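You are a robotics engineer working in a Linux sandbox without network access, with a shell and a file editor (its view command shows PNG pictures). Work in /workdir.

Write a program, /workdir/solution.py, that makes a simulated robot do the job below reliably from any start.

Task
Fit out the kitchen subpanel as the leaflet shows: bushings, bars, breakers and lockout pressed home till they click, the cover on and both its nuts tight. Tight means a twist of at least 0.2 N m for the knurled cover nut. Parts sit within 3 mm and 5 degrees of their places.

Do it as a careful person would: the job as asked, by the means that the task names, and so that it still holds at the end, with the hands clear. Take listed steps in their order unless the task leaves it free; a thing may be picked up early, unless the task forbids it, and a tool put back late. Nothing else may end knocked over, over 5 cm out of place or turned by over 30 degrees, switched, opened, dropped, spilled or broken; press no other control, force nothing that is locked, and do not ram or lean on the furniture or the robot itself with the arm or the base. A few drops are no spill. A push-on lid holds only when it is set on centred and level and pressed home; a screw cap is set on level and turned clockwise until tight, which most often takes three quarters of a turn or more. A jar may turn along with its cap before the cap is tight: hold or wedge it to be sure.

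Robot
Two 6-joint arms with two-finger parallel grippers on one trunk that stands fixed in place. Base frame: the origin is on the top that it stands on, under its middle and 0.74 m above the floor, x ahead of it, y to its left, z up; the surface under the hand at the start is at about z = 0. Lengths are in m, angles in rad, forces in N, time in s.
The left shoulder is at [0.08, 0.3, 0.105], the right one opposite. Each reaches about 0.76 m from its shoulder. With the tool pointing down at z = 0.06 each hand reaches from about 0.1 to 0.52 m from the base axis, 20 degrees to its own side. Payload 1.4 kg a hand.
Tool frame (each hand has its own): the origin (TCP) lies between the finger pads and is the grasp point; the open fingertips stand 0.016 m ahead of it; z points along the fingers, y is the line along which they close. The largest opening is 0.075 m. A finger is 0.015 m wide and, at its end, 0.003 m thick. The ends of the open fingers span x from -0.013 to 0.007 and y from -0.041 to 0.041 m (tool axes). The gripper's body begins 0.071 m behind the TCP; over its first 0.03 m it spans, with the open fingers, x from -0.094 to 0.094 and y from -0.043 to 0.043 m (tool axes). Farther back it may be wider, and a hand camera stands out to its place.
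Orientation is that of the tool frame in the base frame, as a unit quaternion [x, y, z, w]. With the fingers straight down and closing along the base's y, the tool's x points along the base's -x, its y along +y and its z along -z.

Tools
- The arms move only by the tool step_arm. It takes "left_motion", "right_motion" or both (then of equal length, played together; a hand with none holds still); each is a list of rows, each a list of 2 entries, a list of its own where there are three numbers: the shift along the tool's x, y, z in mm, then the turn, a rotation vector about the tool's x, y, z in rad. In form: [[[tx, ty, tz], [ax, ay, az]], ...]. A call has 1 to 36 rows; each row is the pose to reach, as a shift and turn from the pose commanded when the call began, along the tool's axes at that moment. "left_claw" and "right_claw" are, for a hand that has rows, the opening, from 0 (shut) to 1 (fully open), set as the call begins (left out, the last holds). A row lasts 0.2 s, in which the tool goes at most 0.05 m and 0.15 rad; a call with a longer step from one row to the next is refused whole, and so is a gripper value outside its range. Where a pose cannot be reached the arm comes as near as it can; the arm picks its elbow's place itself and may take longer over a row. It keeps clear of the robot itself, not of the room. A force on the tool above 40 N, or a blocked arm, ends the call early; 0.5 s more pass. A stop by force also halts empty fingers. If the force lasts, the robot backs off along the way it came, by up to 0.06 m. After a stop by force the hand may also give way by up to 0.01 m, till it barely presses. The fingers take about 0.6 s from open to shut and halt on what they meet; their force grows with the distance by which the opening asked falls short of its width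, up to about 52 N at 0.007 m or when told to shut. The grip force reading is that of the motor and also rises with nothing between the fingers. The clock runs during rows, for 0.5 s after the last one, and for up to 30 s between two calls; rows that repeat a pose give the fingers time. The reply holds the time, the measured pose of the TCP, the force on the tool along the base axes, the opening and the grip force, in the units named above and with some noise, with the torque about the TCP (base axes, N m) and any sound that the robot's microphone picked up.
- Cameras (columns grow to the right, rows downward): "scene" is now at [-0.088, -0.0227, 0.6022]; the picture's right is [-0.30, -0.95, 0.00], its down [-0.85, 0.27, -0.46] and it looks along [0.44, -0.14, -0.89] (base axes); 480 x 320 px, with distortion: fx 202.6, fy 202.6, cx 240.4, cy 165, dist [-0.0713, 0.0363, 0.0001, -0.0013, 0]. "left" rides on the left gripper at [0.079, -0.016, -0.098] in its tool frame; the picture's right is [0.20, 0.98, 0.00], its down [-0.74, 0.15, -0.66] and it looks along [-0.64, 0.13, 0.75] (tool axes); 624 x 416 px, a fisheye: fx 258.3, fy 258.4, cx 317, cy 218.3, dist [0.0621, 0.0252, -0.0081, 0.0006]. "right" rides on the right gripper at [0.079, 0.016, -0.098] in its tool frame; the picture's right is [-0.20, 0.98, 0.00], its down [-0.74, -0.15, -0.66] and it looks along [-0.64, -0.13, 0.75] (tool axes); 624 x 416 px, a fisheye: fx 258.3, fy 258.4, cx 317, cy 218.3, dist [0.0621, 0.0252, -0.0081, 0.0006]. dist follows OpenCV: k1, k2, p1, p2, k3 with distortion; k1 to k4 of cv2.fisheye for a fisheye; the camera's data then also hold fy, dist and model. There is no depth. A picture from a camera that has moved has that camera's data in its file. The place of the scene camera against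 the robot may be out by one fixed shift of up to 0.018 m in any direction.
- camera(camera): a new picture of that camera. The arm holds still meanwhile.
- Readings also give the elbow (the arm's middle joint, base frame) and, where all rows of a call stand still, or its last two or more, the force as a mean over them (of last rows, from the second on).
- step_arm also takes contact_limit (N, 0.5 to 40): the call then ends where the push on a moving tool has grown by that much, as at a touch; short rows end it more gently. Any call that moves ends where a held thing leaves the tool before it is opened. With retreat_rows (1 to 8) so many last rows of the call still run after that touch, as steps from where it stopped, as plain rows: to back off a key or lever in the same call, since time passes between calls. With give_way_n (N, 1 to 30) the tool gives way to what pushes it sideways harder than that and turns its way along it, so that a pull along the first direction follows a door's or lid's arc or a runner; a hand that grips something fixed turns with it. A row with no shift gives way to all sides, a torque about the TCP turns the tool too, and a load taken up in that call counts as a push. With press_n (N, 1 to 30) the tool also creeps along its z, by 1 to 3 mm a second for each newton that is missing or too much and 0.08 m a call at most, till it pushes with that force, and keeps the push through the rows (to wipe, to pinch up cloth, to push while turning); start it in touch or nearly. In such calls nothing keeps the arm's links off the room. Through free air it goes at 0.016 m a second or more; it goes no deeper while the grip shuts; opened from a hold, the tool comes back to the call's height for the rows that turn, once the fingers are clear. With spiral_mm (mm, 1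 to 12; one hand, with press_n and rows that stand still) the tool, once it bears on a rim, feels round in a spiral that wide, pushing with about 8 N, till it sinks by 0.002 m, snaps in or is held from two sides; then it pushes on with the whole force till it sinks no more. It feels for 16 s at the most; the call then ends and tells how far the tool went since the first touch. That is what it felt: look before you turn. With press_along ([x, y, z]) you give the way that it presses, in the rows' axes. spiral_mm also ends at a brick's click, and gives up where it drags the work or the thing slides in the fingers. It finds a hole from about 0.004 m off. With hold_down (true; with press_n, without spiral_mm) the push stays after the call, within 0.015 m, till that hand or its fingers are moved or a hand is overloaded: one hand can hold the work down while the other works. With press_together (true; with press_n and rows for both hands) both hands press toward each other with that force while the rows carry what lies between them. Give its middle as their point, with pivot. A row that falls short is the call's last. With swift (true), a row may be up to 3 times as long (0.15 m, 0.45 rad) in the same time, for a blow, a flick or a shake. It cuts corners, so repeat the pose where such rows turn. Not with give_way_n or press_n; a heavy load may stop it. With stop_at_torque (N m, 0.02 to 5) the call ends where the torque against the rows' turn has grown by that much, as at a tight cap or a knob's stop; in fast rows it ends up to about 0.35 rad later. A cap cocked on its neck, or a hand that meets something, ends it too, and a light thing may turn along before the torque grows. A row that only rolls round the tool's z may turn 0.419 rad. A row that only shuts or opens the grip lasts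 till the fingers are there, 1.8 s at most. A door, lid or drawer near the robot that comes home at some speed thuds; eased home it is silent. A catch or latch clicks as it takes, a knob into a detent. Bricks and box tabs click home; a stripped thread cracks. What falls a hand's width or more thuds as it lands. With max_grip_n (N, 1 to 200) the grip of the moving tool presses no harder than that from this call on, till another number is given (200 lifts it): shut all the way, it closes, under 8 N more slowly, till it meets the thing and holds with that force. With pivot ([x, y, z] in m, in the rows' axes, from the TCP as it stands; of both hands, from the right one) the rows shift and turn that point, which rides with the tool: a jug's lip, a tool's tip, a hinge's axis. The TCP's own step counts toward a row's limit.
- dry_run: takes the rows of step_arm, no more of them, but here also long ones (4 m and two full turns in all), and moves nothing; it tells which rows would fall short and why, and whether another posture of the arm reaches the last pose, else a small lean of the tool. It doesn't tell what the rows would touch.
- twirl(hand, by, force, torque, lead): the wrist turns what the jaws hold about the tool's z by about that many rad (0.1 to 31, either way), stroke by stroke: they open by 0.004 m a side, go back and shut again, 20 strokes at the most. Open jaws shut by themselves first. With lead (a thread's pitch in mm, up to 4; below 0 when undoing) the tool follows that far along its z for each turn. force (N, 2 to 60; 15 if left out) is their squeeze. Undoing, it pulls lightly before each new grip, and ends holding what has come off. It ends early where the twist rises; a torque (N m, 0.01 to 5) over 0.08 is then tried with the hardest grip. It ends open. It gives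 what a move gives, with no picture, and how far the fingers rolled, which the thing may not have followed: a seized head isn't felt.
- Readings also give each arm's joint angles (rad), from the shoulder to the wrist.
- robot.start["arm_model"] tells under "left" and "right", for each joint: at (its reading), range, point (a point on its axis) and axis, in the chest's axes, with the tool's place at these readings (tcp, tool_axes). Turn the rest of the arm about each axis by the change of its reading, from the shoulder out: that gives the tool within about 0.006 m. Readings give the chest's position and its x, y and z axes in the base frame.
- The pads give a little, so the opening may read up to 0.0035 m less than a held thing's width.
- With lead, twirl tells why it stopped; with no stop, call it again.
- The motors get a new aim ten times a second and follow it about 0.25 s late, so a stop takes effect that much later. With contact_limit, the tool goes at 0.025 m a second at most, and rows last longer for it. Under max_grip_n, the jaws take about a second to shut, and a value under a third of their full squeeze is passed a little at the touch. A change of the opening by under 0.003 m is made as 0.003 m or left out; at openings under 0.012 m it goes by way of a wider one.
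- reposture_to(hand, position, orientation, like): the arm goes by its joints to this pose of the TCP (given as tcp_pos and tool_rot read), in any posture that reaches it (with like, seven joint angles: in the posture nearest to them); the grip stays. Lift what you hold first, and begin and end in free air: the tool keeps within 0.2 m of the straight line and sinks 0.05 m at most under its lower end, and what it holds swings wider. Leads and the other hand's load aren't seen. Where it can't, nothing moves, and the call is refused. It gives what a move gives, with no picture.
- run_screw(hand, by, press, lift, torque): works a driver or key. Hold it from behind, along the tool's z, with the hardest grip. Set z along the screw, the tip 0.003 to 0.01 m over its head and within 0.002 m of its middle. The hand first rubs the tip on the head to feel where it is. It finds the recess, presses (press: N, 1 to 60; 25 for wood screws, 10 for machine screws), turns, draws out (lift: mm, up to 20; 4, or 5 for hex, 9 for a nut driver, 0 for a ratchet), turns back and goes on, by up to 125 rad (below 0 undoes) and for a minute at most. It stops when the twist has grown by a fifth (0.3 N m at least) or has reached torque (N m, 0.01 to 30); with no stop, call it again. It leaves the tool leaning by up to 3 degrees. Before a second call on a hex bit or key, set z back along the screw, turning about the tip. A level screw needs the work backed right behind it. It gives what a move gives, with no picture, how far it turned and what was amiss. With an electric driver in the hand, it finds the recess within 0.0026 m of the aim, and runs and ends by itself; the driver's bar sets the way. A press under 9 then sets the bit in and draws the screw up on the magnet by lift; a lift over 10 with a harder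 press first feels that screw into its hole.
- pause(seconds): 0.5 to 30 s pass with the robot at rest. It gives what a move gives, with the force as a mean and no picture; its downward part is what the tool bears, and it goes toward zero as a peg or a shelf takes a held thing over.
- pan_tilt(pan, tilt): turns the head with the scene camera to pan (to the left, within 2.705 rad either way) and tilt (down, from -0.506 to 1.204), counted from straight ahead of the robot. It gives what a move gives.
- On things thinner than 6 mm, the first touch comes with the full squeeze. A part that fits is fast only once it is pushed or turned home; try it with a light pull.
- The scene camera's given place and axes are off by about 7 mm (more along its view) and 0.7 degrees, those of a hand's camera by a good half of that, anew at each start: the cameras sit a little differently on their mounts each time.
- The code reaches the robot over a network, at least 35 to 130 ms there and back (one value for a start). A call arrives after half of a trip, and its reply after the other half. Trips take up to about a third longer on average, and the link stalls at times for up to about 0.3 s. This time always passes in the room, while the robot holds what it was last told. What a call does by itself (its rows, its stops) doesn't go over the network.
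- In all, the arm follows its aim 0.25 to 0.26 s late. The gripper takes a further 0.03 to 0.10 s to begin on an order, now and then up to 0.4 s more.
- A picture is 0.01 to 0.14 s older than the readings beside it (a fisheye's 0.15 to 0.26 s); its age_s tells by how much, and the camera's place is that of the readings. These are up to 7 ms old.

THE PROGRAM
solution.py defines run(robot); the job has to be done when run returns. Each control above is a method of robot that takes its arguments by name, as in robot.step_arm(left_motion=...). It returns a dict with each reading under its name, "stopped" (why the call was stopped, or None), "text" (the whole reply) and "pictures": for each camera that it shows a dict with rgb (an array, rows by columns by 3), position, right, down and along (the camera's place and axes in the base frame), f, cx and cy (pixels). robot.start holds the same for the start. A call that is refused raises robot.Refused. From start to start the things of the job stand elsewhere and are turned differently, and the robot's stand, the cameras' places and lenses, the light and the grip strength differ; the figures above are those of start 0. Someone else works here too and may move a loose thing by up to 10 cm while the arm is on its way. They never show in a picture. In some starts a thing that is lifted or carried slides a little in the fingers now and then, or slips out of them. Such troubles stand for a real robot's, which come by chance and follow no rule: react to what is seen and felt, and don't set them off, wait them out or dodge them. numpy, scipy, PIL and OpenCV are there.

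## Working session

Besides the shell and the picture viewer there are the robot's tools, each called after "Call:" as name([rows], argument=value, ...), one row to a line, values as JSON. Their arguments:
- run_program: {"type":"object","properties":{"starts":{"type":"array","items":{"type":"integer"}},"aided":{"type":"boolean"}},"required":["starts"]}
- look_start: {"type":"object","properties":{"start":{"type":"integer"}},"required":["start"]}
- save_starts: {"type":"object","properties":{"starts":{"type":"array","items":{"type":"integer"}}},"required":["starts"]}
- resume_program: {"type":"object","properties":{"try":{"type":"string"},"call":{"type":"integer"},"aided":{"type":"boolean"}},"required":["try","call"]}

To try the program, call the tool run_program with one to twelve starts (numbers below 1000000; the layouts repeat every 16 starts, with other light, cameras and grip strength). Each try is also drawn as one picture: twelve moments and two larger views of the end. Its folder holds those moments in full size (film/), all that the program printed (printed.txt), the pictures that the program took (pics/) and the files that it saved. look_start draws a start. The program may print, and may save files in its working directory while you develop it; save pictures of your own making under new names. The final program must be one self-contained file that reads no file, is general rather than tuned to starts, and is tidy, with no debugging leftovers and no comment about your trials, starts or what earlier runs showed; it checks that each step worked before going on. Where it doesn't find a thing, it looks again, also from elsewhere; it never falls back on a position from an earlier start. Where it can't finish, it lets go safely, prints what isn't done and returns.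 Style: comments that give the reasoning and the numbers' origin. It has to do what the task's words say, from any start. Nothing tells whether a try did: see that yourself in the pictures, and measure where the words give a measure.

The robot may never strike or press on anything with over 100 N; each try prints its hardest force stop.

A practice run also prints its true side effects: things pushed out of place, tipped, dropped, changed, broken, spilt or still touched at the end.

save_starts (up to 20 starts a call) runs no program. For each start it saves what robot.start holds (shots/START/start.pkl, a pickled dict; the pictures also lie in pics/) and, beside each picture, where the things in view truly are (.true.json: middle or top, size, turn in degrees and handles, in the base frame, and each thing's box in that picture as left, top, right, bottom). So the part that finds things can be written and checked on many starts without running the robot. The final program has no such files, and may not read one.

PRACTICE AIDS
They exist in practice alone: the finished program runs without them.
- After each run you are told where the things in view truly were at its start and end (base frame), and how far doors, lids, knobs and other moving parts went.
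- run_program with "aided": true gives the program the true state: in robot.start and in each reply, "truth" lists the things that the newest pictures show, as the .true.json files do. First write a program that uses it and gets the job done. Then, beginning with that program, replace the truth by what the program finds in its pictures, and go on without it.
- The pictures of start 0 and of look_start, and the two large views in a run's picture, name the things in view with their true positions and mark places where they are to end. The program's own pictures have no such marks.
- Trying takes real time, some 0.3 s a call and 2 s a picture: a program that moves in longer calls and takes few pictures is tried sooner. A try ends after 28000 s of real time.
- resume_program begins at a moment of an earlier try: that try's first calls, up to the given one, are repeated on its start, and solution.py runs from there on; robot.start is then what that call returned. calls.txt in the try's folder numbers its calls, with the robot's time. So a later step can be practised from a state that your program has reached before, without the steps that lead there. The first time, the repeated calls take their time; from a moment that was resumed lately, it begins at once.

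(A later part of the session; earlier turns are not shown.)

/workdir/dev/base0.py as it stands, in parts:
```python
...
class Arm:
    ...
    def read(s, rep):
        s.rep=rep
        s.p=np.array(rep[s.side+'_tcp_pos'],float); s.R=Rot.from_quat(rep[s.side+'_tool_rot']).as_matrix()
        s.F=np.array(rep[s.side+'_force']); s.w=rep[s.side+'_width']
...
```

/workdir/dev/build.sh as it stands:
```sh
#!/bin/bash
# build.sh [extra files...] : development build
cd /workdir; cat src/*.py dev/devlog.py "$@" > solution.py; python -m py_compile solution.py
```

```bash
cd /workdir; sed -n 331,660p src/j_job.py
```

```text
            if awkwardness(arm, T, opening, self.obstacles(arm, part), margin=0.3) == np.inf or norm(part.middle - before) > 15 * MM:
                return
        arm.line(raised(T, 9 * MM), opening)
        arm.settle(raised(T, 9 * MM), tip)
        arm.touch(4, 18 * MM)
        dev_print("  rake on", ((apply(arm.T, tip) - apply(T, tip)) * 1000).round(1), arm.force)  #DEV
        arm.look()  #DEV
        start = arm.calibration.tool(arm.chain.solve(arm.aim) - arm.bias)
        arm.press(3, arm.rows_to(shifted(start, way), 0.12))
        dev_print("  raked", ((apply(arm.T, tip) - apply(T, tip)) * 1000).round(1), arm.force)  #DEV
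        arm.look()  #DEV
        part.T, part.by_box, part.shunned = shifted(part.T, way), None, []
        self.back_off(arm, opening)
        self.world.update(arm.look())


# ----------------------------------------------------------------------------
# Doing the job.
# ----------------------------------------------------------------------------

ATTEMPTS = 8
MISHAPS = (Trouble, ValueError, IndexError, cv2.error)  # a fit on a useless picture may also fail in the numbers
STROKE = 225 * DEG  # as far as the wrist rolls, and five of the eight flats as which a nut's knurl grips
PECKS = [(1, 0), (-1, 0), (0, 1), (0, -1), (2, 0), (-2, 0), (1, 1), (-1, -1), (1, -1), (-1, 1), (0, 0)]
THREAD = 6 * MM     # a nut that is set on its stud stands this far above the cover; a turn takes it down 1 mm


class Job(Handler):
    def cost_of_fitting(self, step):
        """For the right hand: a function from a grasp to the cost of fitting the part with it."""
        known, places = {}, same_places(step.kind, self.world.box.T @ step.seat)

        def cost(grasp):
            hold = grasp.hold if MARKS[step.kind].period else flat(0, 0, -facing(grasp.hold)) @ grasp.hold
            key = (grasp.grip, tuple(hold.round(4).ravel()))
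            if key not in known:  # a pinch is only for turning a part over, and a nut is turned about the tool's z
                known[key] = np.inf if not grasp.grip.yaws or step.kind == "nut" and hold[2, 2] > -0.999 else best_place(
                    self.right, step.kind, hold, grasp.grip, places, self.obstacles(self.right), step.stops[-1])[0]
            return known[key]
        return cost

    def fetch(self, step):
        """Gets a part for this step into the right hand, by way of a nearer spot if need be."""
        world, then = self.world, self.cost_of_fitting(step)
        ways = [(self.right, then), (self.right, ferrying), (self.left, ferrying)]
        looked = False
        for _ in range(6):
            if not world.of_kind(step.kind):
                self.seek(step.kind)
            # One that has come to lie in the box would be in the way of the others.
            parts = [part for part in world.of_kind(step.kind) if world.in_box(part)] or world.of_kind(step.kind)
            if not parts:
                raise Trouble(f"no {step.kind} is to be seen")
            plans = [(grasp.cost, part, arm, after) for part in parts for arm, after in ways
                     if (grasp := best_grasp(arm, part, self.obstacles(arm, part), after))]
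            if plans:
                _, part, arm, after = min(plans, key=lambda plan: plan[0])
                self.pick(arm, part, after)
                if after is then:
                    return
                part = self.set_down(arm, then)
                if not part.tipped:
                    return self.pick(self.right, part, then)
                continue
            self.last_seen = parts[0].middle
            if not looked:  # a few mm may make the difference
                for part in parts:
                    self.look_aside(part)
                looked = True
                continue
            rakes = [(arm, part, plan) for part in parts for arm in self.arms
                     if part.kind in LOW_PARTS and (plan := self.plan_rake(arm, part))]
            if not rakes:
                break
            self.rake(*min(rakes, key=lambda rake: rake[2].cost))
        world.loose = [part for part in world.loose if part.kind != step.kind]  # they may have been seen wrongly
        raise Trouble(f"no {step.kind} is within reach")

    def align(self, step):
        """Brings the held part to just above its seat.  One picture shows both it and the box, so
        what is left of the calibration's error drops out.  Returns where the seat seems to be."""
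        arm, world = self.right, self.world
        dev_tag("align")  #DEV
        places = same_places(step.kind, world.box.T @ step.seat)
        cost, seat = best_place(arm, step.kind, inv(arm.held.T), arm.grasp.grip, places, self.obstacles(arm), step.stops[-1], 0.3)
        if cost == np.inf:
            raise Trouble(f"the {step.kind} can't be fitted as it is held")
        in_box, height = inv(world.box.T) @ seat, step.stops[0]
        self.go(arm, above(arm, seat @ inv(arm.held.T), height, arm.held.T[:3, 3]))
        for stop in step.stops:
            if stop != height:
                arm.free_move(climb(arm, seat @ inv(arm.held.T), height, stop, arm.held.T[:3, 3], 0.3))
                height = stop
            for _ in range(3):
                view = arm.look()
                if not self.see_held(arm, view):
                    raise Trouble(f"the {step.kind} isn't seen in the fingers")
                box = world.see_box(arm, view, [arm.held.at(arm.T @ arm.held.T)])
                if box is None:
                    raise Trouble("the box isn't seen")
                seat, foot = box @ in_box, arm.held.T[:3, 3]
                off = twist_to(raised(seat, stop), arm.T @ arm.held.T)
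                dev_print("  align", step.kind, round(stop / MM), (off * TW).round(1))  #DEV
                goal = above(arm, seat @ inv(arm.held.T), stop, foot)
                if goal is None:
                    raise Trouble(f"the {step.kind}'s seat is out of reach as it is held")
                arm.settle(arm.calibration.tool(goal), foot, 0.5 * MM)
                if norm(off[:2]) < (2.5 if stop == step.stops[-1] else 5) * MM:
                    break
        return seat

    def lower_into(self, step, seat):
        """Lowers the part till it bears on something.  If that is a rim, it is lifted and tried a little to the
        side: the wrist is too soft to slide it there.  Returns where the seat is found to be.
        Every rim is 7.5 mm or more above the seat, or 5 mm above the start of a nut's thread."""
        arm, down, stop = self.right, -seat[:3, 2], step.stops[-1]
        dev_tag("press")  #DEV
        # The camera is least sure of the way that it faces, most of all along a bar.
        aside = flat(0, 0, facing(arm.T))[:3, :2] * (3.5 if step.kind in BARS else 2.2, 1.8) * MM
        place = seat
        for peck in PECKS:
            arm.touch(10 if step.kind in BARS else 5, stop + 4 * MM, down)
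            if step.kind in BARS and not arm.snapped:  # with one end on the rim it tips between the pads
                self.see_held(arm, arm.look())
            off = twist_to(seat, arm.T @ arm.held.T)
            dev_print("  lowered", "(0, 0)" if place is seat else tuple(((place - seat)[:2, 3] / MM).round(1).tolist()), (off * TW).round(1), arm.force)  #DEV
            tipped = norm(off[3:5]) > 2.2 * DEG
            if arm.snapped or off[2] < (THREAD + 2.5 * MM if step.kind == "nut" else 5 * MM) and not tipped:
                return place
            if off[2] > stop - 0.5 * MM:
                raise Trouble(f"the {step.kind} meets something too soon")
            arm.look()  #DEV
            if step.kind in BARS and tipped:
                place = place @ pose((0, -np.sign(off[3]) * 2.5 * MM, 0))  # toward its low end
            else:
                place = shifted(seat, aside @ peck)
            height = max(stop, off[2] + 3.5 * MM)
            arm.line(raised(arm.T, height - off[2]), rest=0)
            T = raised(place @ inv(arm.held.T), height)
            arm.line(T, rest=0)
            arm.settle(T, arm.held.T[:3, 3], 0.5 * MM)
        raise Trouble(f"the {step.kind} doesn't go in")

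    def press_till_it_snaps(self, seat):
        """Pushes ever harder.  The controller's push ends at 30 N and a catch may need 45 N, so the
        last of it comes from aiming deeper, which the robot's own force stop bounds."""
        arm, down = self.right, -seat[:3, 2]
        for force in (14, 21, 30):
            if not arm.snapped:
                arm.press(force, arm.still(1.4), down)
                dev_print("  press", force, ((arm.T[:3, 3] - seat[:3, 3]) * 1000).round(1), arm.force, round(arm.opening / MM, 1))  #DEV
        for _ in range(3):
            if arm.snapped or arm.nudge(2 * MM * down):
                break
            dev_print("  nudge", ((arm.T[:3, 3] - seat[:3, 3]) * 1000).round(1), arm.force)  #DEV

    def press_from_above(self, step, seat):
        """With the fingertips on its top the part is free to find its own way down."""
        arm, grip = self.right, PRESSES[step.kind]
        dev_tag("press top")  #DEV
        options = [(lean + awkwardness(arm, T, opening_for(grip, 0), self.obstacles(arm), 12 * MM), T) for yaw in grip.yaws
                   for lean in (0, 0.15, 0.3) for T in [seat @ grasp_of(grip, yaw * DEG, lean, 0).hold]]
        cost, T = min(options, key=lambda option: option[0])
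        if cost == np.inf:
            raise Trouble(f"the fingers don't get at the {step.kind}'s top")
        self.go(arm, above(arm, T, 25 * MM), opening_for(grip, 0))
        arm.free_move(climb(arm, T, 25 * MM, 9 * MM, pace=0.3), rest=0)
        arm.settle(raised(T, 9 * MM), TIPS)
        arm.touch(5, 12 * MM)
        dev_print("  on top", (arm.T[:3, 3] - T[:3, 3]).round(4) * 1000, arm.force)  #DEV
        self.press_till_it_snaps(seat)
        arm.touch(3)
        self.back_off(arm, arm.opening)

    def tighten(self, seat):
        """Turns the nut clockwise, stroke by stroke, till it twice running resists with 0.33 N m: well over
        the 0.2 N m asked.  Under a 40 N grip the fingers would ride over the knurl at 0.7 N m."""
        arm = self.right
        dev_tag("tighten")  #DEV
        foot, opening = arm.held.T[:3, 3], opening_for(arm.grasp.grip, 7)
        first = arm.T
        axis = flat(*apply(first, foot)[:2])
        middle = facing(first) - arm.q[5]  # the way the hand faces in the middle of its roll
        # After the first stroke the fingertips stay 5.5 mm above the cover, and the nut sinks between them.
        later = seat[2, 3] + 5.5 * MM - tips_height(first, opening)

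        def at(turn, rise):
            return raised(axis @ flat(0, 0, middle + turn - facing(first)) @ inv(axis) @ first, rise)

        def rows(a, b, rises, step):
            n = 2 + int(abs(b - a) / step)
            return [arm.solve(at(*pair)) for pair in np.linspace((a, rises[0]), (b, rises[1]), n)[1:]] + [arm.solve(at(b, rises[1]))]

        arm.bias, rises, stops = np.zeros(6), (-1 * MM, -2 * MM), 0
        for _ in range(18):  # the thread's six turns take ten strokes
            began = wrap(facing(arm.T) - middle)
            stopped = arm.play(rows(began, -STROKE / 2, rises, 0.06 if stops else 0.135), stop_at_torque=0.33)
            ended = wrap(facing(arm.T) - middle)
            dev_print("  stroke", round(began, 2), round(ended, 2), (apply(inv(seat) @ arm.T, foot) * 1000).round(1), arm.force, arm.reply["right_torque"], round(arm.opening / MM, 1))  #DEV
            if stopped and "torque" not in stopped:
                break
            stops = stops + 1 if stopped else 0
            if stops > 1 and began - ended < 0.7:
                return True
            if not stopped or ended < 0.8 - STROKE / 2:
                rises = (later + 0.6 * MM, later - 0.6 * MM)
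                arm.grip(opening, 0.6)
                arm.play(rows(ended, STROKE / 2, (rises[1], rises[0]), 0.35), swift=True)
                arm.settle(at(STROKE / 2, rises[0]), foot, 1.5 * MM)
                arm.grip(0.0, 1.0, max_grip_n=40)
                if not holds(arm, arm.grasp.grip):
                    break
        return False

    def see_seated(self, step):
        """The part as it is seen at its seat, or None; and where the seat seems to be."""
        dev_tag("check")  #DEV
        arm, world = self.right, self.world
        seat = world.box.T @ step.seat
        for turn in (None, 0, 60, -60):
            if turn is not None:
                goal = vantage(arm, seat[:3, 3], yaw_of(seat) + turn * DEG, 0.2, self.obstacles(arm) + [Thing(step.kind, seat)])
                if goal is None:
                    continue
                self.go(arm, goal)
            view = arm.look()
            box = world.see_box(arm, view, [Thing(step.kind, world.box.T @ step.seat)])
            if box is not None:
                seat = box @ step.seat
                fit = view.fit(Thing(step.kind, seat), [world.box.at(box)], spread_of(3, 4, 2, 3), (8, 5, 3, 2))
                dev_print("  check", round(fit.share, 2), fit.count, (twist_to(seat, fit.T) * TW).round(1))  #DEV
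                if fit.share > 0.5 and fit.count >= FEW:
                    return Thing(step.kind, fit.T), seat
        return None, seat

    def fit_part(self, step):
        arm, world = self.right, self.world
        if not arm.held:
            self.fetch(step)
        arm.snapped, seat = False, self.align(step)
        dev_checkpoint("aligned")  #DEV
        seat = self.lower_into(step, seat)
        if step.kind == "nut":
            fast = self.tighten(seat)
        else:
            if step.kind in PRESSES:
                self.press_till_it_snaps(seat)
            arm.touch(3, down=-seat[:3, 2])
        self.back_off(arm, opening_for(arm.grasp.grip, RELEASE))
        part, seat = self.see_seated(step)
        if step.kind in PRESSES and part and not arm.snapped:
            self.press_from_above(step, seat)
            part, seat = self.see_seated(step)
        off = twist_to(seat, part.T) if part else np.full(6, np.inf)
        in_place = norm(off[:2]) < 3.5 * MM and off[2] < 6 * MM and norm(off[3:5]) < 5 * DEG
        if not (arm.snapped if step.kind in PRESSES else in_place and (step.kind != "nut" or fast)):
            if part:
                part.unsure = True
                world.loose.append(part)
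            self.last_seen = seat[:3, 3]
            raise Trouble(f"the {step.kind} isn't home")
        dev_print("  DONE", step.kind, "in place", int(in_place))  #DEV
        world.add_to_box(step)
        arm.calibration.refit(world.box.T)

    def recover(self, step, keep):
        """After a trouble: gets the hand up, and empty unless it may keep the part for another try."""
        arm, self.world.upset = self.out, True
        dev_tag("recover")  #DEV
        arm.look()  #DEV
        if arm.held and holds(arm, arm.grasp.grip):
            part = arm.held.at(arm.T @ arm.held.T)
            arm.free_move(climb(arm, arm.T, 0, max(10 * MM, CARRY - part.foot), arm.held.middle))
            if not keep or arm is not self.right or not arm.grasp.grip.yaws:
                self.set_down(arm, self.cost_of_fitting(step))
            return
        slipped = arm.held
        self.back_off(arm, max(arm.opening, 20 * MM) + 4 * MM)
        self.world.update(arm.look())
        if slipped:  # till it is found it may be in the way of anything
            self.last_seen = arm.T[:3, 3]
            self.seek(slipped.kind)

    def do(self, step):
        """After a trouble the same hold gets a second try; then the part is set down and taken anew."""
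        for attempt in range(ATTEMPTS):
            try:
                if attempt:
                    dev_checkpoint("trouble")  #DEV
                    self.recover(step, keep=attempt % 2 == 1)
                return self.fit_part(step)
            except MISHAPS as trouble:
                dev_trouble(trouble)  #DEV
                why = trouble
        raise Trouble(why)

    def finish(self, step):
        """Sets down what is still held, and takes the hands clear."""
        for _ in range(3):
            try:
                if step:
                    self.recover(step, keep=False)
                return self.go(self.out, self.parked(self.out))
            except MISHAPS as trouble:
                dev_trouble(trouble)  #DEV
                print(f"The {self.out.side} arm didn't get clear: {trouble}.")


def run(robot):
    job, step = Job(robot), None
    try:
        job.get_ready()
        for step in STEPS:
            job.do(step)
        step = None
        print("All parts are in, the cover is on, both nuts are tight and the lockout is on.")
    except MISHAPS as trouble:
        left = STEPS[len(job.world.fitted):]
        print(f"Stopped, as {trouble}.  Not fitted: {', '.join(step.kind for step in left)}.")
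    if job.out:
        job.finish(step)
```

```bash
cd /workdir/dev; sed -n 132,150p ../runs/031_start223/dev.txt | cut -c1-170; echo; sed -n 119,134p ../runs/031_start231/dev.txt | cut -c1-170; echo;  sed -n 142,215p ../runs/031_start232/dev.txt | cut -c1-170; for s in 223 231 232; do grep -n "new neutral" ../runs/031_start$s/dev.txt | head -2; done
```

```text
[343s p44 m127]   note right stopped in row 2 (right hand): the force on the tool changed by as much as was asked; the commanded pose now lies on the row's line, as far a
[347s p45 m129]     box 0.86 680 [-1.3 -0.6  0.1  0.   0.3  0.1]
[347s p45 m129]   check 0.93 54 [ 0.4 -0.1  0.   0.5  0.3  0. ]
[347s p45 m129]   DONE bushing in place 1
[347s p45 m129] ===== 4 neutral cpu 85
[347s p45 m129]   ckpt 174 
[351s p46 m130]   pick right neutral 82 [-2.8  3.5  0.1 -0.   0.   1.2] z -5.8 cost 1.46 lean 0.3 0.3 play 8.0 0
[354s p47 m131]     see neutral -0.42 0.17 163 0.15 [-0.   4.6 -0.6  0.1 -0.1 -6.5]
[354s p47 m131] TROUBLE the neutral isn't where it was
[354s p47 m131]   ckpt 178 trouble
[359s p49 m133]     new neutral [0.521 0.102 0.005] 156 up [-0.02  0.3   0.95] -7.3
[384s p50 m135]   pick left neutral 83 [ -2.7   2.   -8.1  -1.8  27.6 177.7] z -2.1 cost 1.04 lean 0.0 0.0 play 8.0 0
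[390s p51 m136]     new nut [ 0.444 -0.09   0.002] -25 up [-0. -0.  1.] 2.2
[390s p51 m136]   pick left neutral 78 [ 1.4  0.3  0.7 -0.  -0.   0. ] z -1.5 cost 1.09 lean 0.0 0.0 play 8.0 0
[397s p52 m137]   pick left neutral 21 [4.  1.4 2.9 0.  0.  0.2] z 1.4 cost 1.09 lean 0.0 0.0 play 8.0 0
[411s p52 m146]   note left stopped in row 2 (left hand): the force on the tool changed by as much as was asked; the commanded pose now lies on the row's line, as far alo
[411s p52 m146]   bench -2.7 [-4.1  1.4  0.9]
[413s p52 m148]   at grasp [-0.  -0.3  0.5] [-6.6  4.5 -0.4]
[415s p52 m149]   gripped 8.9 10.4 [ 1.  -0.4  0.4] [-7.7  3.9  0. ]

[316s p33 m116]     box 0.84 690 [-1.6 -1.   0.5  0.1  0.5 -0.2]
[316s p33 m116]   check 0.88 61 [ 0.6 -0.1 -0.4  0.1  0.4  0. ]
[316s p33 m116]   DONE bushing in place 1
[316s p33 m116] ===== 4 neutral cpu 79
[316s p33 m116]   ckpt 149 
[321s p34 m117]   pick right neutral 78 [-2.1 -1.  -2.3 -0.  -0.   0.4] z -4.9 cost 0.55 lean 0.3 0.0 play 8.0 0
[323s p35 m118]     see neutral -0.23 0.49 186 0.16 [-26.3  23.6   6.   -0.   -0.9   1. ]
[323s p35 m118] TROUBLE the neutral isn't where it was
[323s p35 m118]   ckpt 153 trouble
[330s p37 m120]     new neutral [ 0.453  0.083 -0.002] -21 up [-0. -0.  1.] -2.3
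[346s p38 m121]   pick right neutral 78 [-1.6 -2.5 -0.6  0.  -0.  -0.1] z -2.8 cost 0.65 lean 0.4 0.0 play 8.0 0
[349s p39 m122]   pick right neutral 21 [ 1.4  3.3  1.1 -0.   0.   0.2] z -1.8 cost 0.65 lean 0.4 0.0 play 8.0 0
[361s p39 m128]   note right stopped in row 2 (right hand): the force on the tool changed by as much as was asked; the commanded pose now lies on the row's line, as far a
[361s p39 m128]   bench 0.1 [-4.8 -5.1 -0.4]
[366s p39 m133]   at grasp [0.2 0.2 0.4] [-2.8 -3.  -2.3]
[368s p39 m134]   gripped 8.6 10.4 [2.1 0.8 3.8] [4.6 4.2 3.5]

[396s p52 m131] survey right [-1.11  1.08 -0.88 -0.05 -0.03 -0.  ] missing ['neutral']
[403s p53 m133] survey left [ 0.08  0.89 -0.66  0.21 -0.06  0.81] missing ['neutral']
[407s p54 m134]     new neutral [ 0.189  0.279 -0.001] -10 up [-0. -0.  1.] -0.8
[407s p54 m134] survey left [ 0.31  1.89 -1.75 -0.11 -0.06  0.82] missing []
[411s p55 m135]     see neutral -0.06 0.39 80 0.21 [ 2.1 -7.2  1.4  0.   0.  -0.2]
[411s p55 m135]   UNSEEN neutral
[419s p56 m136]     see neutral -0.14 0.31 86 0.21 [ 0.8 11.3 -0.  -0.1  0.  -0.6]
[419s p56 m136] TROUBLE the neutral isn't where it was
[419s p56 m136]   ckpt 192 trouble
[434s p59 m139] survey left [-0.56  2.17 -1.91 -0.13 -0.04 -0.64] missing ['neutral']
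[451s p60 m140]     new neutral [ 0.504  0.039 -0.01 ] 2 up [-0.  0.  1.] -10.1
[451s p60 m140] survey left [-0.19  1.9  -1.75 -0.11 -0.06  0.84] missing []
[476s p61 m142]     see neutral 0.07 0.52 163 0.19 [ 8.2 20.7 10.7  0.5 -0.4 -1.3]
[476s p61 m142]   pick right neutral 86 [ 8.1 20.6 10.7  0.  -0.  -1.3] z 0.7 cost 0.92 lean 0.6 0.0 play 8.0 0
[480s p62 m143]   pick right neutral 75 [-0.7 -1.4  1.4 -0.   0.   0.1] z 2.1 cost 1.02 lean 0.7 0.0 play 8.0 0
[485s p63 m144]   pick right neutral 21 [ 2.7 -0.5 -5.8 -0.   0.  -0.8] z -3.7 cost 1.02 lean 0.7 0.0 play 8.0 0
[497s p63 m152]   note right stopped in row 3 (right hand): the force on the tool changed by as much as was asked; the commanded pose now lies on the row's line, as far a
[497s p63 m152]   bench 1.8 [7.6 2.9 3.8]
[501s p63 m157]   at grasp [ 0.  -0.4  0.1] [ 1.8 -0.2  1.6]
[503s p63 m158]   gripped 8.7 10.4 [ 1.3 -0.2  0.3] [-6.5 -4.6 -1. ]
[503s p64 m158]     hold 0.44 104 [ 1.  -1.  -0.1  0.  -0.1  0.4]
[511s p65 m160]     held 573 0.86 [-0.3  0.4 -0.1] 0.86 [-0.3  0.4 -0.1] 8.7
[511s p65 m160]     box 0.54 520 [-0.2  0.7 -0.2 -0.1  0.2 -0.3]
[511s p65 m160]   align neutral 14 [ 0.7 -2.1 -1.5 -1.1 -0.7  0.1]
[514s p65 m164]   ckpt 229 aligned
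[519s p65 m167]   note right stopped in row 2 (right hand): the force on the tool changed by as much as was asked; the commanded pose now lies on the row's line, as far a
[519s p66 m167]     held 568 0.43 [-0.4  0.1  1.2] 0.54 [-0.6  0.7  2.6] 8.7
[519s p66 m167]     SLID 3.4 [-0.6  0.7  2.6]
[519s p66 m167]   lowered (0, 0) [-1.   2.4  4.1 -1.6  0.1  0.1] [-3.4 -0.9 -0.1]
[521s p66 m168]   press 14 [-0.8 -1.7 33.6] [-3.9 -6.9 19.2] 8.7
[523s p66 m169]   press 21 [-0.9 -1.8 32.9] [-1.6 -7.2 21.3] 8.7
[525s p66 m170]   press 30 [-3.3  0.5 27.3] [ -4.9 -11.5  31.1] 9.0
[526s p66 m171]   note right stopped in row 4 (right hand): the force on the tool passed its limit at 42 N (the readings are from after the stop); the commanded pose is n
[529s p66 m173]   note right stopped in row 2 (right hand): the force on the tool changed by as much as was asked; the commanded pose now lies on the row's line, as far a
[532s p67 m175]     box 0.72 517 [-0.8  0.9  0.4 -0.5  0.2 -0.1]
[532s p67 m175]   check 0.9 98 [ 0.4 -4.   3.3 -2.1 -0.7  0.2]
[543s p67 m181]   note right stopped in row 2 (right hand): the force on the tool changed by as much as was asked; the commanded pose now lies on the row's line, as far a
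[543s p67 m181]   on top [0.5 0.9 6.1] [ 0.2 -1.3  0.8]
[545s p67 m182]   press 14 [ 1.2  1.5 44.2] [ 2.8  0.4 15.4] 30.0
[547s p67 m183]   press 21 [ 1.1  1.  43.7] [ 2.3  1.4 21.7] 29.8
[549s p67 m184]   press 30 [-0.6 -0.2 40.2] [ 1.5  1.3 28.5] 29.8
[550s p67 m185]   nudge [-1.  -0.5 38.9] [ 3.3  1.4 31.1]
[552s p67 m186]   nudge [-1.3 -0.2 38.7] [ 4.3  2.4 34.4]
[552s p67 m187]   note right stopped in row 3 (right hand): the force on the tool passed its limit at 42 N (the readings are from after the stop); the commanded pose is n
[555s p67 m189]   note right stopped in row 2 (right hand): the force on the tool changed by as much as was asked; the commanded pose now lies on the row's line, as far a
[558s p68 m191]     box 0.84 1015 [-0.3 -0.4  0.5  0.2  0.2 -0. ]
[558s p68 m191]   check 0.71 101 [-1.1  0.5  5.  -0.9  1.1  1.5]
[558s p68 m191] TROUBLE the neutral isn't home
[558s p68 m191]   ckpt 259 trouble
[570s p71 m194]   pick right neutral 53 [-0.9  0.5  1.2  0.  -0.  -0.8] z 23.9 cost 0.89 lean 0.0 0.0 play 8.0 0
[584s p71 m198]   at grasp [-0.3  0.6  0.5] [0.2 0.  1.8]
[586s p71 m199]   gripped 9.0 10.4 [ 0.5  0.7 -0.5] [-1.3 -2.9 -0.5]
[586s p72 m199]     hold 0.74 49 [-1.1  0.1  0.   0.1  0.4 -0.4]
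[587s p73 m200]     hold 0.74 59 [ 0.2  0.   0.1  0.1  0.3 -0. ]
[587s p73 m200]   set down at [ 0.22 -0.52  0.  ] up [0. 0. 1.] 0.78 [-0.98  1.38 -1.75  0.43 -0.02 -0.03]
[624s p74 m201]     held 681 0.62 [ 0.1 -0.2 -0.5] 0.63 [ 0.1 -0.3 -0.5] 8.9
[632s p74 m205]   note right stopped in row 2 (right hand): the force on the tool changed by as much as was asked; the commanded pose now lies on the row's line, as far a
[632s p74 m205]   down [ 3.4 -1.3  3.6  0.2 -0.6  0.3] [-1.   1.2 -1. ]
[638s p76 m208]   pick right neutral 72 [ 0.8 -0.6 -0.6 -0.   0.  -0.8] z 3.0 cost 0.78 lean 0.5 0.0 play 8.0 0
[640s p77 m209]   pick right neutral 21 [-0.5  0.9 -1.5 -0.   0.   0.5] z 1.5 cost 0.78 lean 0.5 0.0 play 8.0 0
[649s p77 m215]   note right stopped in row 2 (right hand): the force on the tool changed by as much as was asked; the commanded pose now lies on the row's line, as far a
[649s p77 m215]   bench 0.4 [ 0.9 -0.1  1.7]
[652s p77 m218]   at grasp [ 0.2 -0.2  0.5] [-2.1  3.8 -0.8]
[654s p77 m219]   gripped 9.2 10.4 [0.3 0.4 0.7] [ 1.3 -2.6  0.3]
[654s p78 m219]     hold 0.72 55 [ 0.  -0.3  0.2  0.1 -0.  -0.1]
[656s p78 m220]   note right stopped in row 5 (right hand): the held thing left the tool; the commanded pose is now the measured one ['stopped in row 5 (right hand): the 
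[656s p78 m220] TROUBLE the neutral has slipped out
[656s p78 m220]   ckpt 298 trouble
[659s p80 m222]     new neutral [ 0.229 -0.521  0.006] -139 up [ 1. -0.  0.] -1.3
[671s p81 m223]   pick right neutral 89 [-1.1  2.3  1.1  0.3 -0.  -0. ] z -2.4 cost 2.96 lean 1.57 0.0 play 6.0 0
[675s p82 m224]   pick right neutral 25 [-1.1  6.7 -1.5  0.7  0.  -0. ] z -3.5 cost 2.96 lean 1.57 0.0 play 6.0 0
[686s p82 m230]   note right stopped in row 2 (right hand): the force on the tool changed by as much as was asked; the commanded pose now lies on the row's line, as far a
[686s p82 m230]   bench 3.5 [-4.2  6.4 10.6]
[689s p82 m234]   at grasp [ 0.6 -0.1  0.2] [-0.7  0.   1.2]
13:[49s p9 m11]     new neutral [ 0.526  0.013 -0.004] -26 up [-0.  0.  1.] -4.3
142:[359s p49 m133]     new neutral [0.521 0.102 0.005] 156 up [-0.02  0.3   0.95] -7.3
28:[69s p12 m15]     new neutral [ 0.462  0.026 -0.003] -23 up [-0.  0.  1.] -2.6
128:[330s p37 m120]     new neutral [ 0.453  0.083 -0.002] -21 up [-0. -0.  1.] -2.3
144:[407s p54 m134]     new neutral [ 0.189  0.279 -0.001] -10 up [-0. -0.  1.] -0.8
152:[451s p60 m140]     new neutral [ 0.504  0.039 -0.01 ] 2 up [-0.  0.  1.] -10.1
```

```bash
cd /workdir; cat dev/e6.py | head -40; cat dev/res.sh; sed -i 's/^    job.finish(step)/    if job.out: job.finish(step)/' dev/e6.py; dev/res.sh; rm -rf src_032; cp -r src src_032
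```

```text
import traceback
RESUME=None
def run(robot):
    if RESUME: job=dev_restore(robot,*RESUME)
    else: job=Job(Counting(robot)); _JOB[0]=job; job.dev_things=lambda: job.world.things()
    stp=None
    try:
        try:
            if not RESUME: job.get_ready()
            for k,stp in enumerate(STEPS):
                if any(stp is d for d in job.world.fitted): continue
                dev_print('=====',k,stp.kind,'cpu',round(_time.process_time())); dev_checkpoint()
                job.do(stp)
            stp=None
        except MISHAPS as t: dev_print('GAVE UP',t if isinstance(t,Trouble) else traceback.format_exc())
        job.finish(stp)
        dev_print('FINISHED',len(job.world.fitted))
    except Exception: dev_print(traceback.format_exc())
    finally: dev_save(job.robot.start)
#!/bin/bash
# res.sh [run call] : development build, resuming from a checkpoint if given
cd /workdir; if [ -n "$1" ]; then sed "s/^RESUME=None/RESUME=('$1',$2)/" dev/e6.py > tmp/e6r.py; else cp dev/e6.py tmp/e6r.py; fi; dev/build.sh tmp/e6r.py
```

```bash
cd /workdir; sed -i 's/^        job.finish(stp)/        if job.out: job.finish(stp)/' dev/e6.py; dev/res.sh; python -c "import ast;ast.parse(open('solution.py').read())"; wc -l solution.py
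```

```text
2643 solution.py
```

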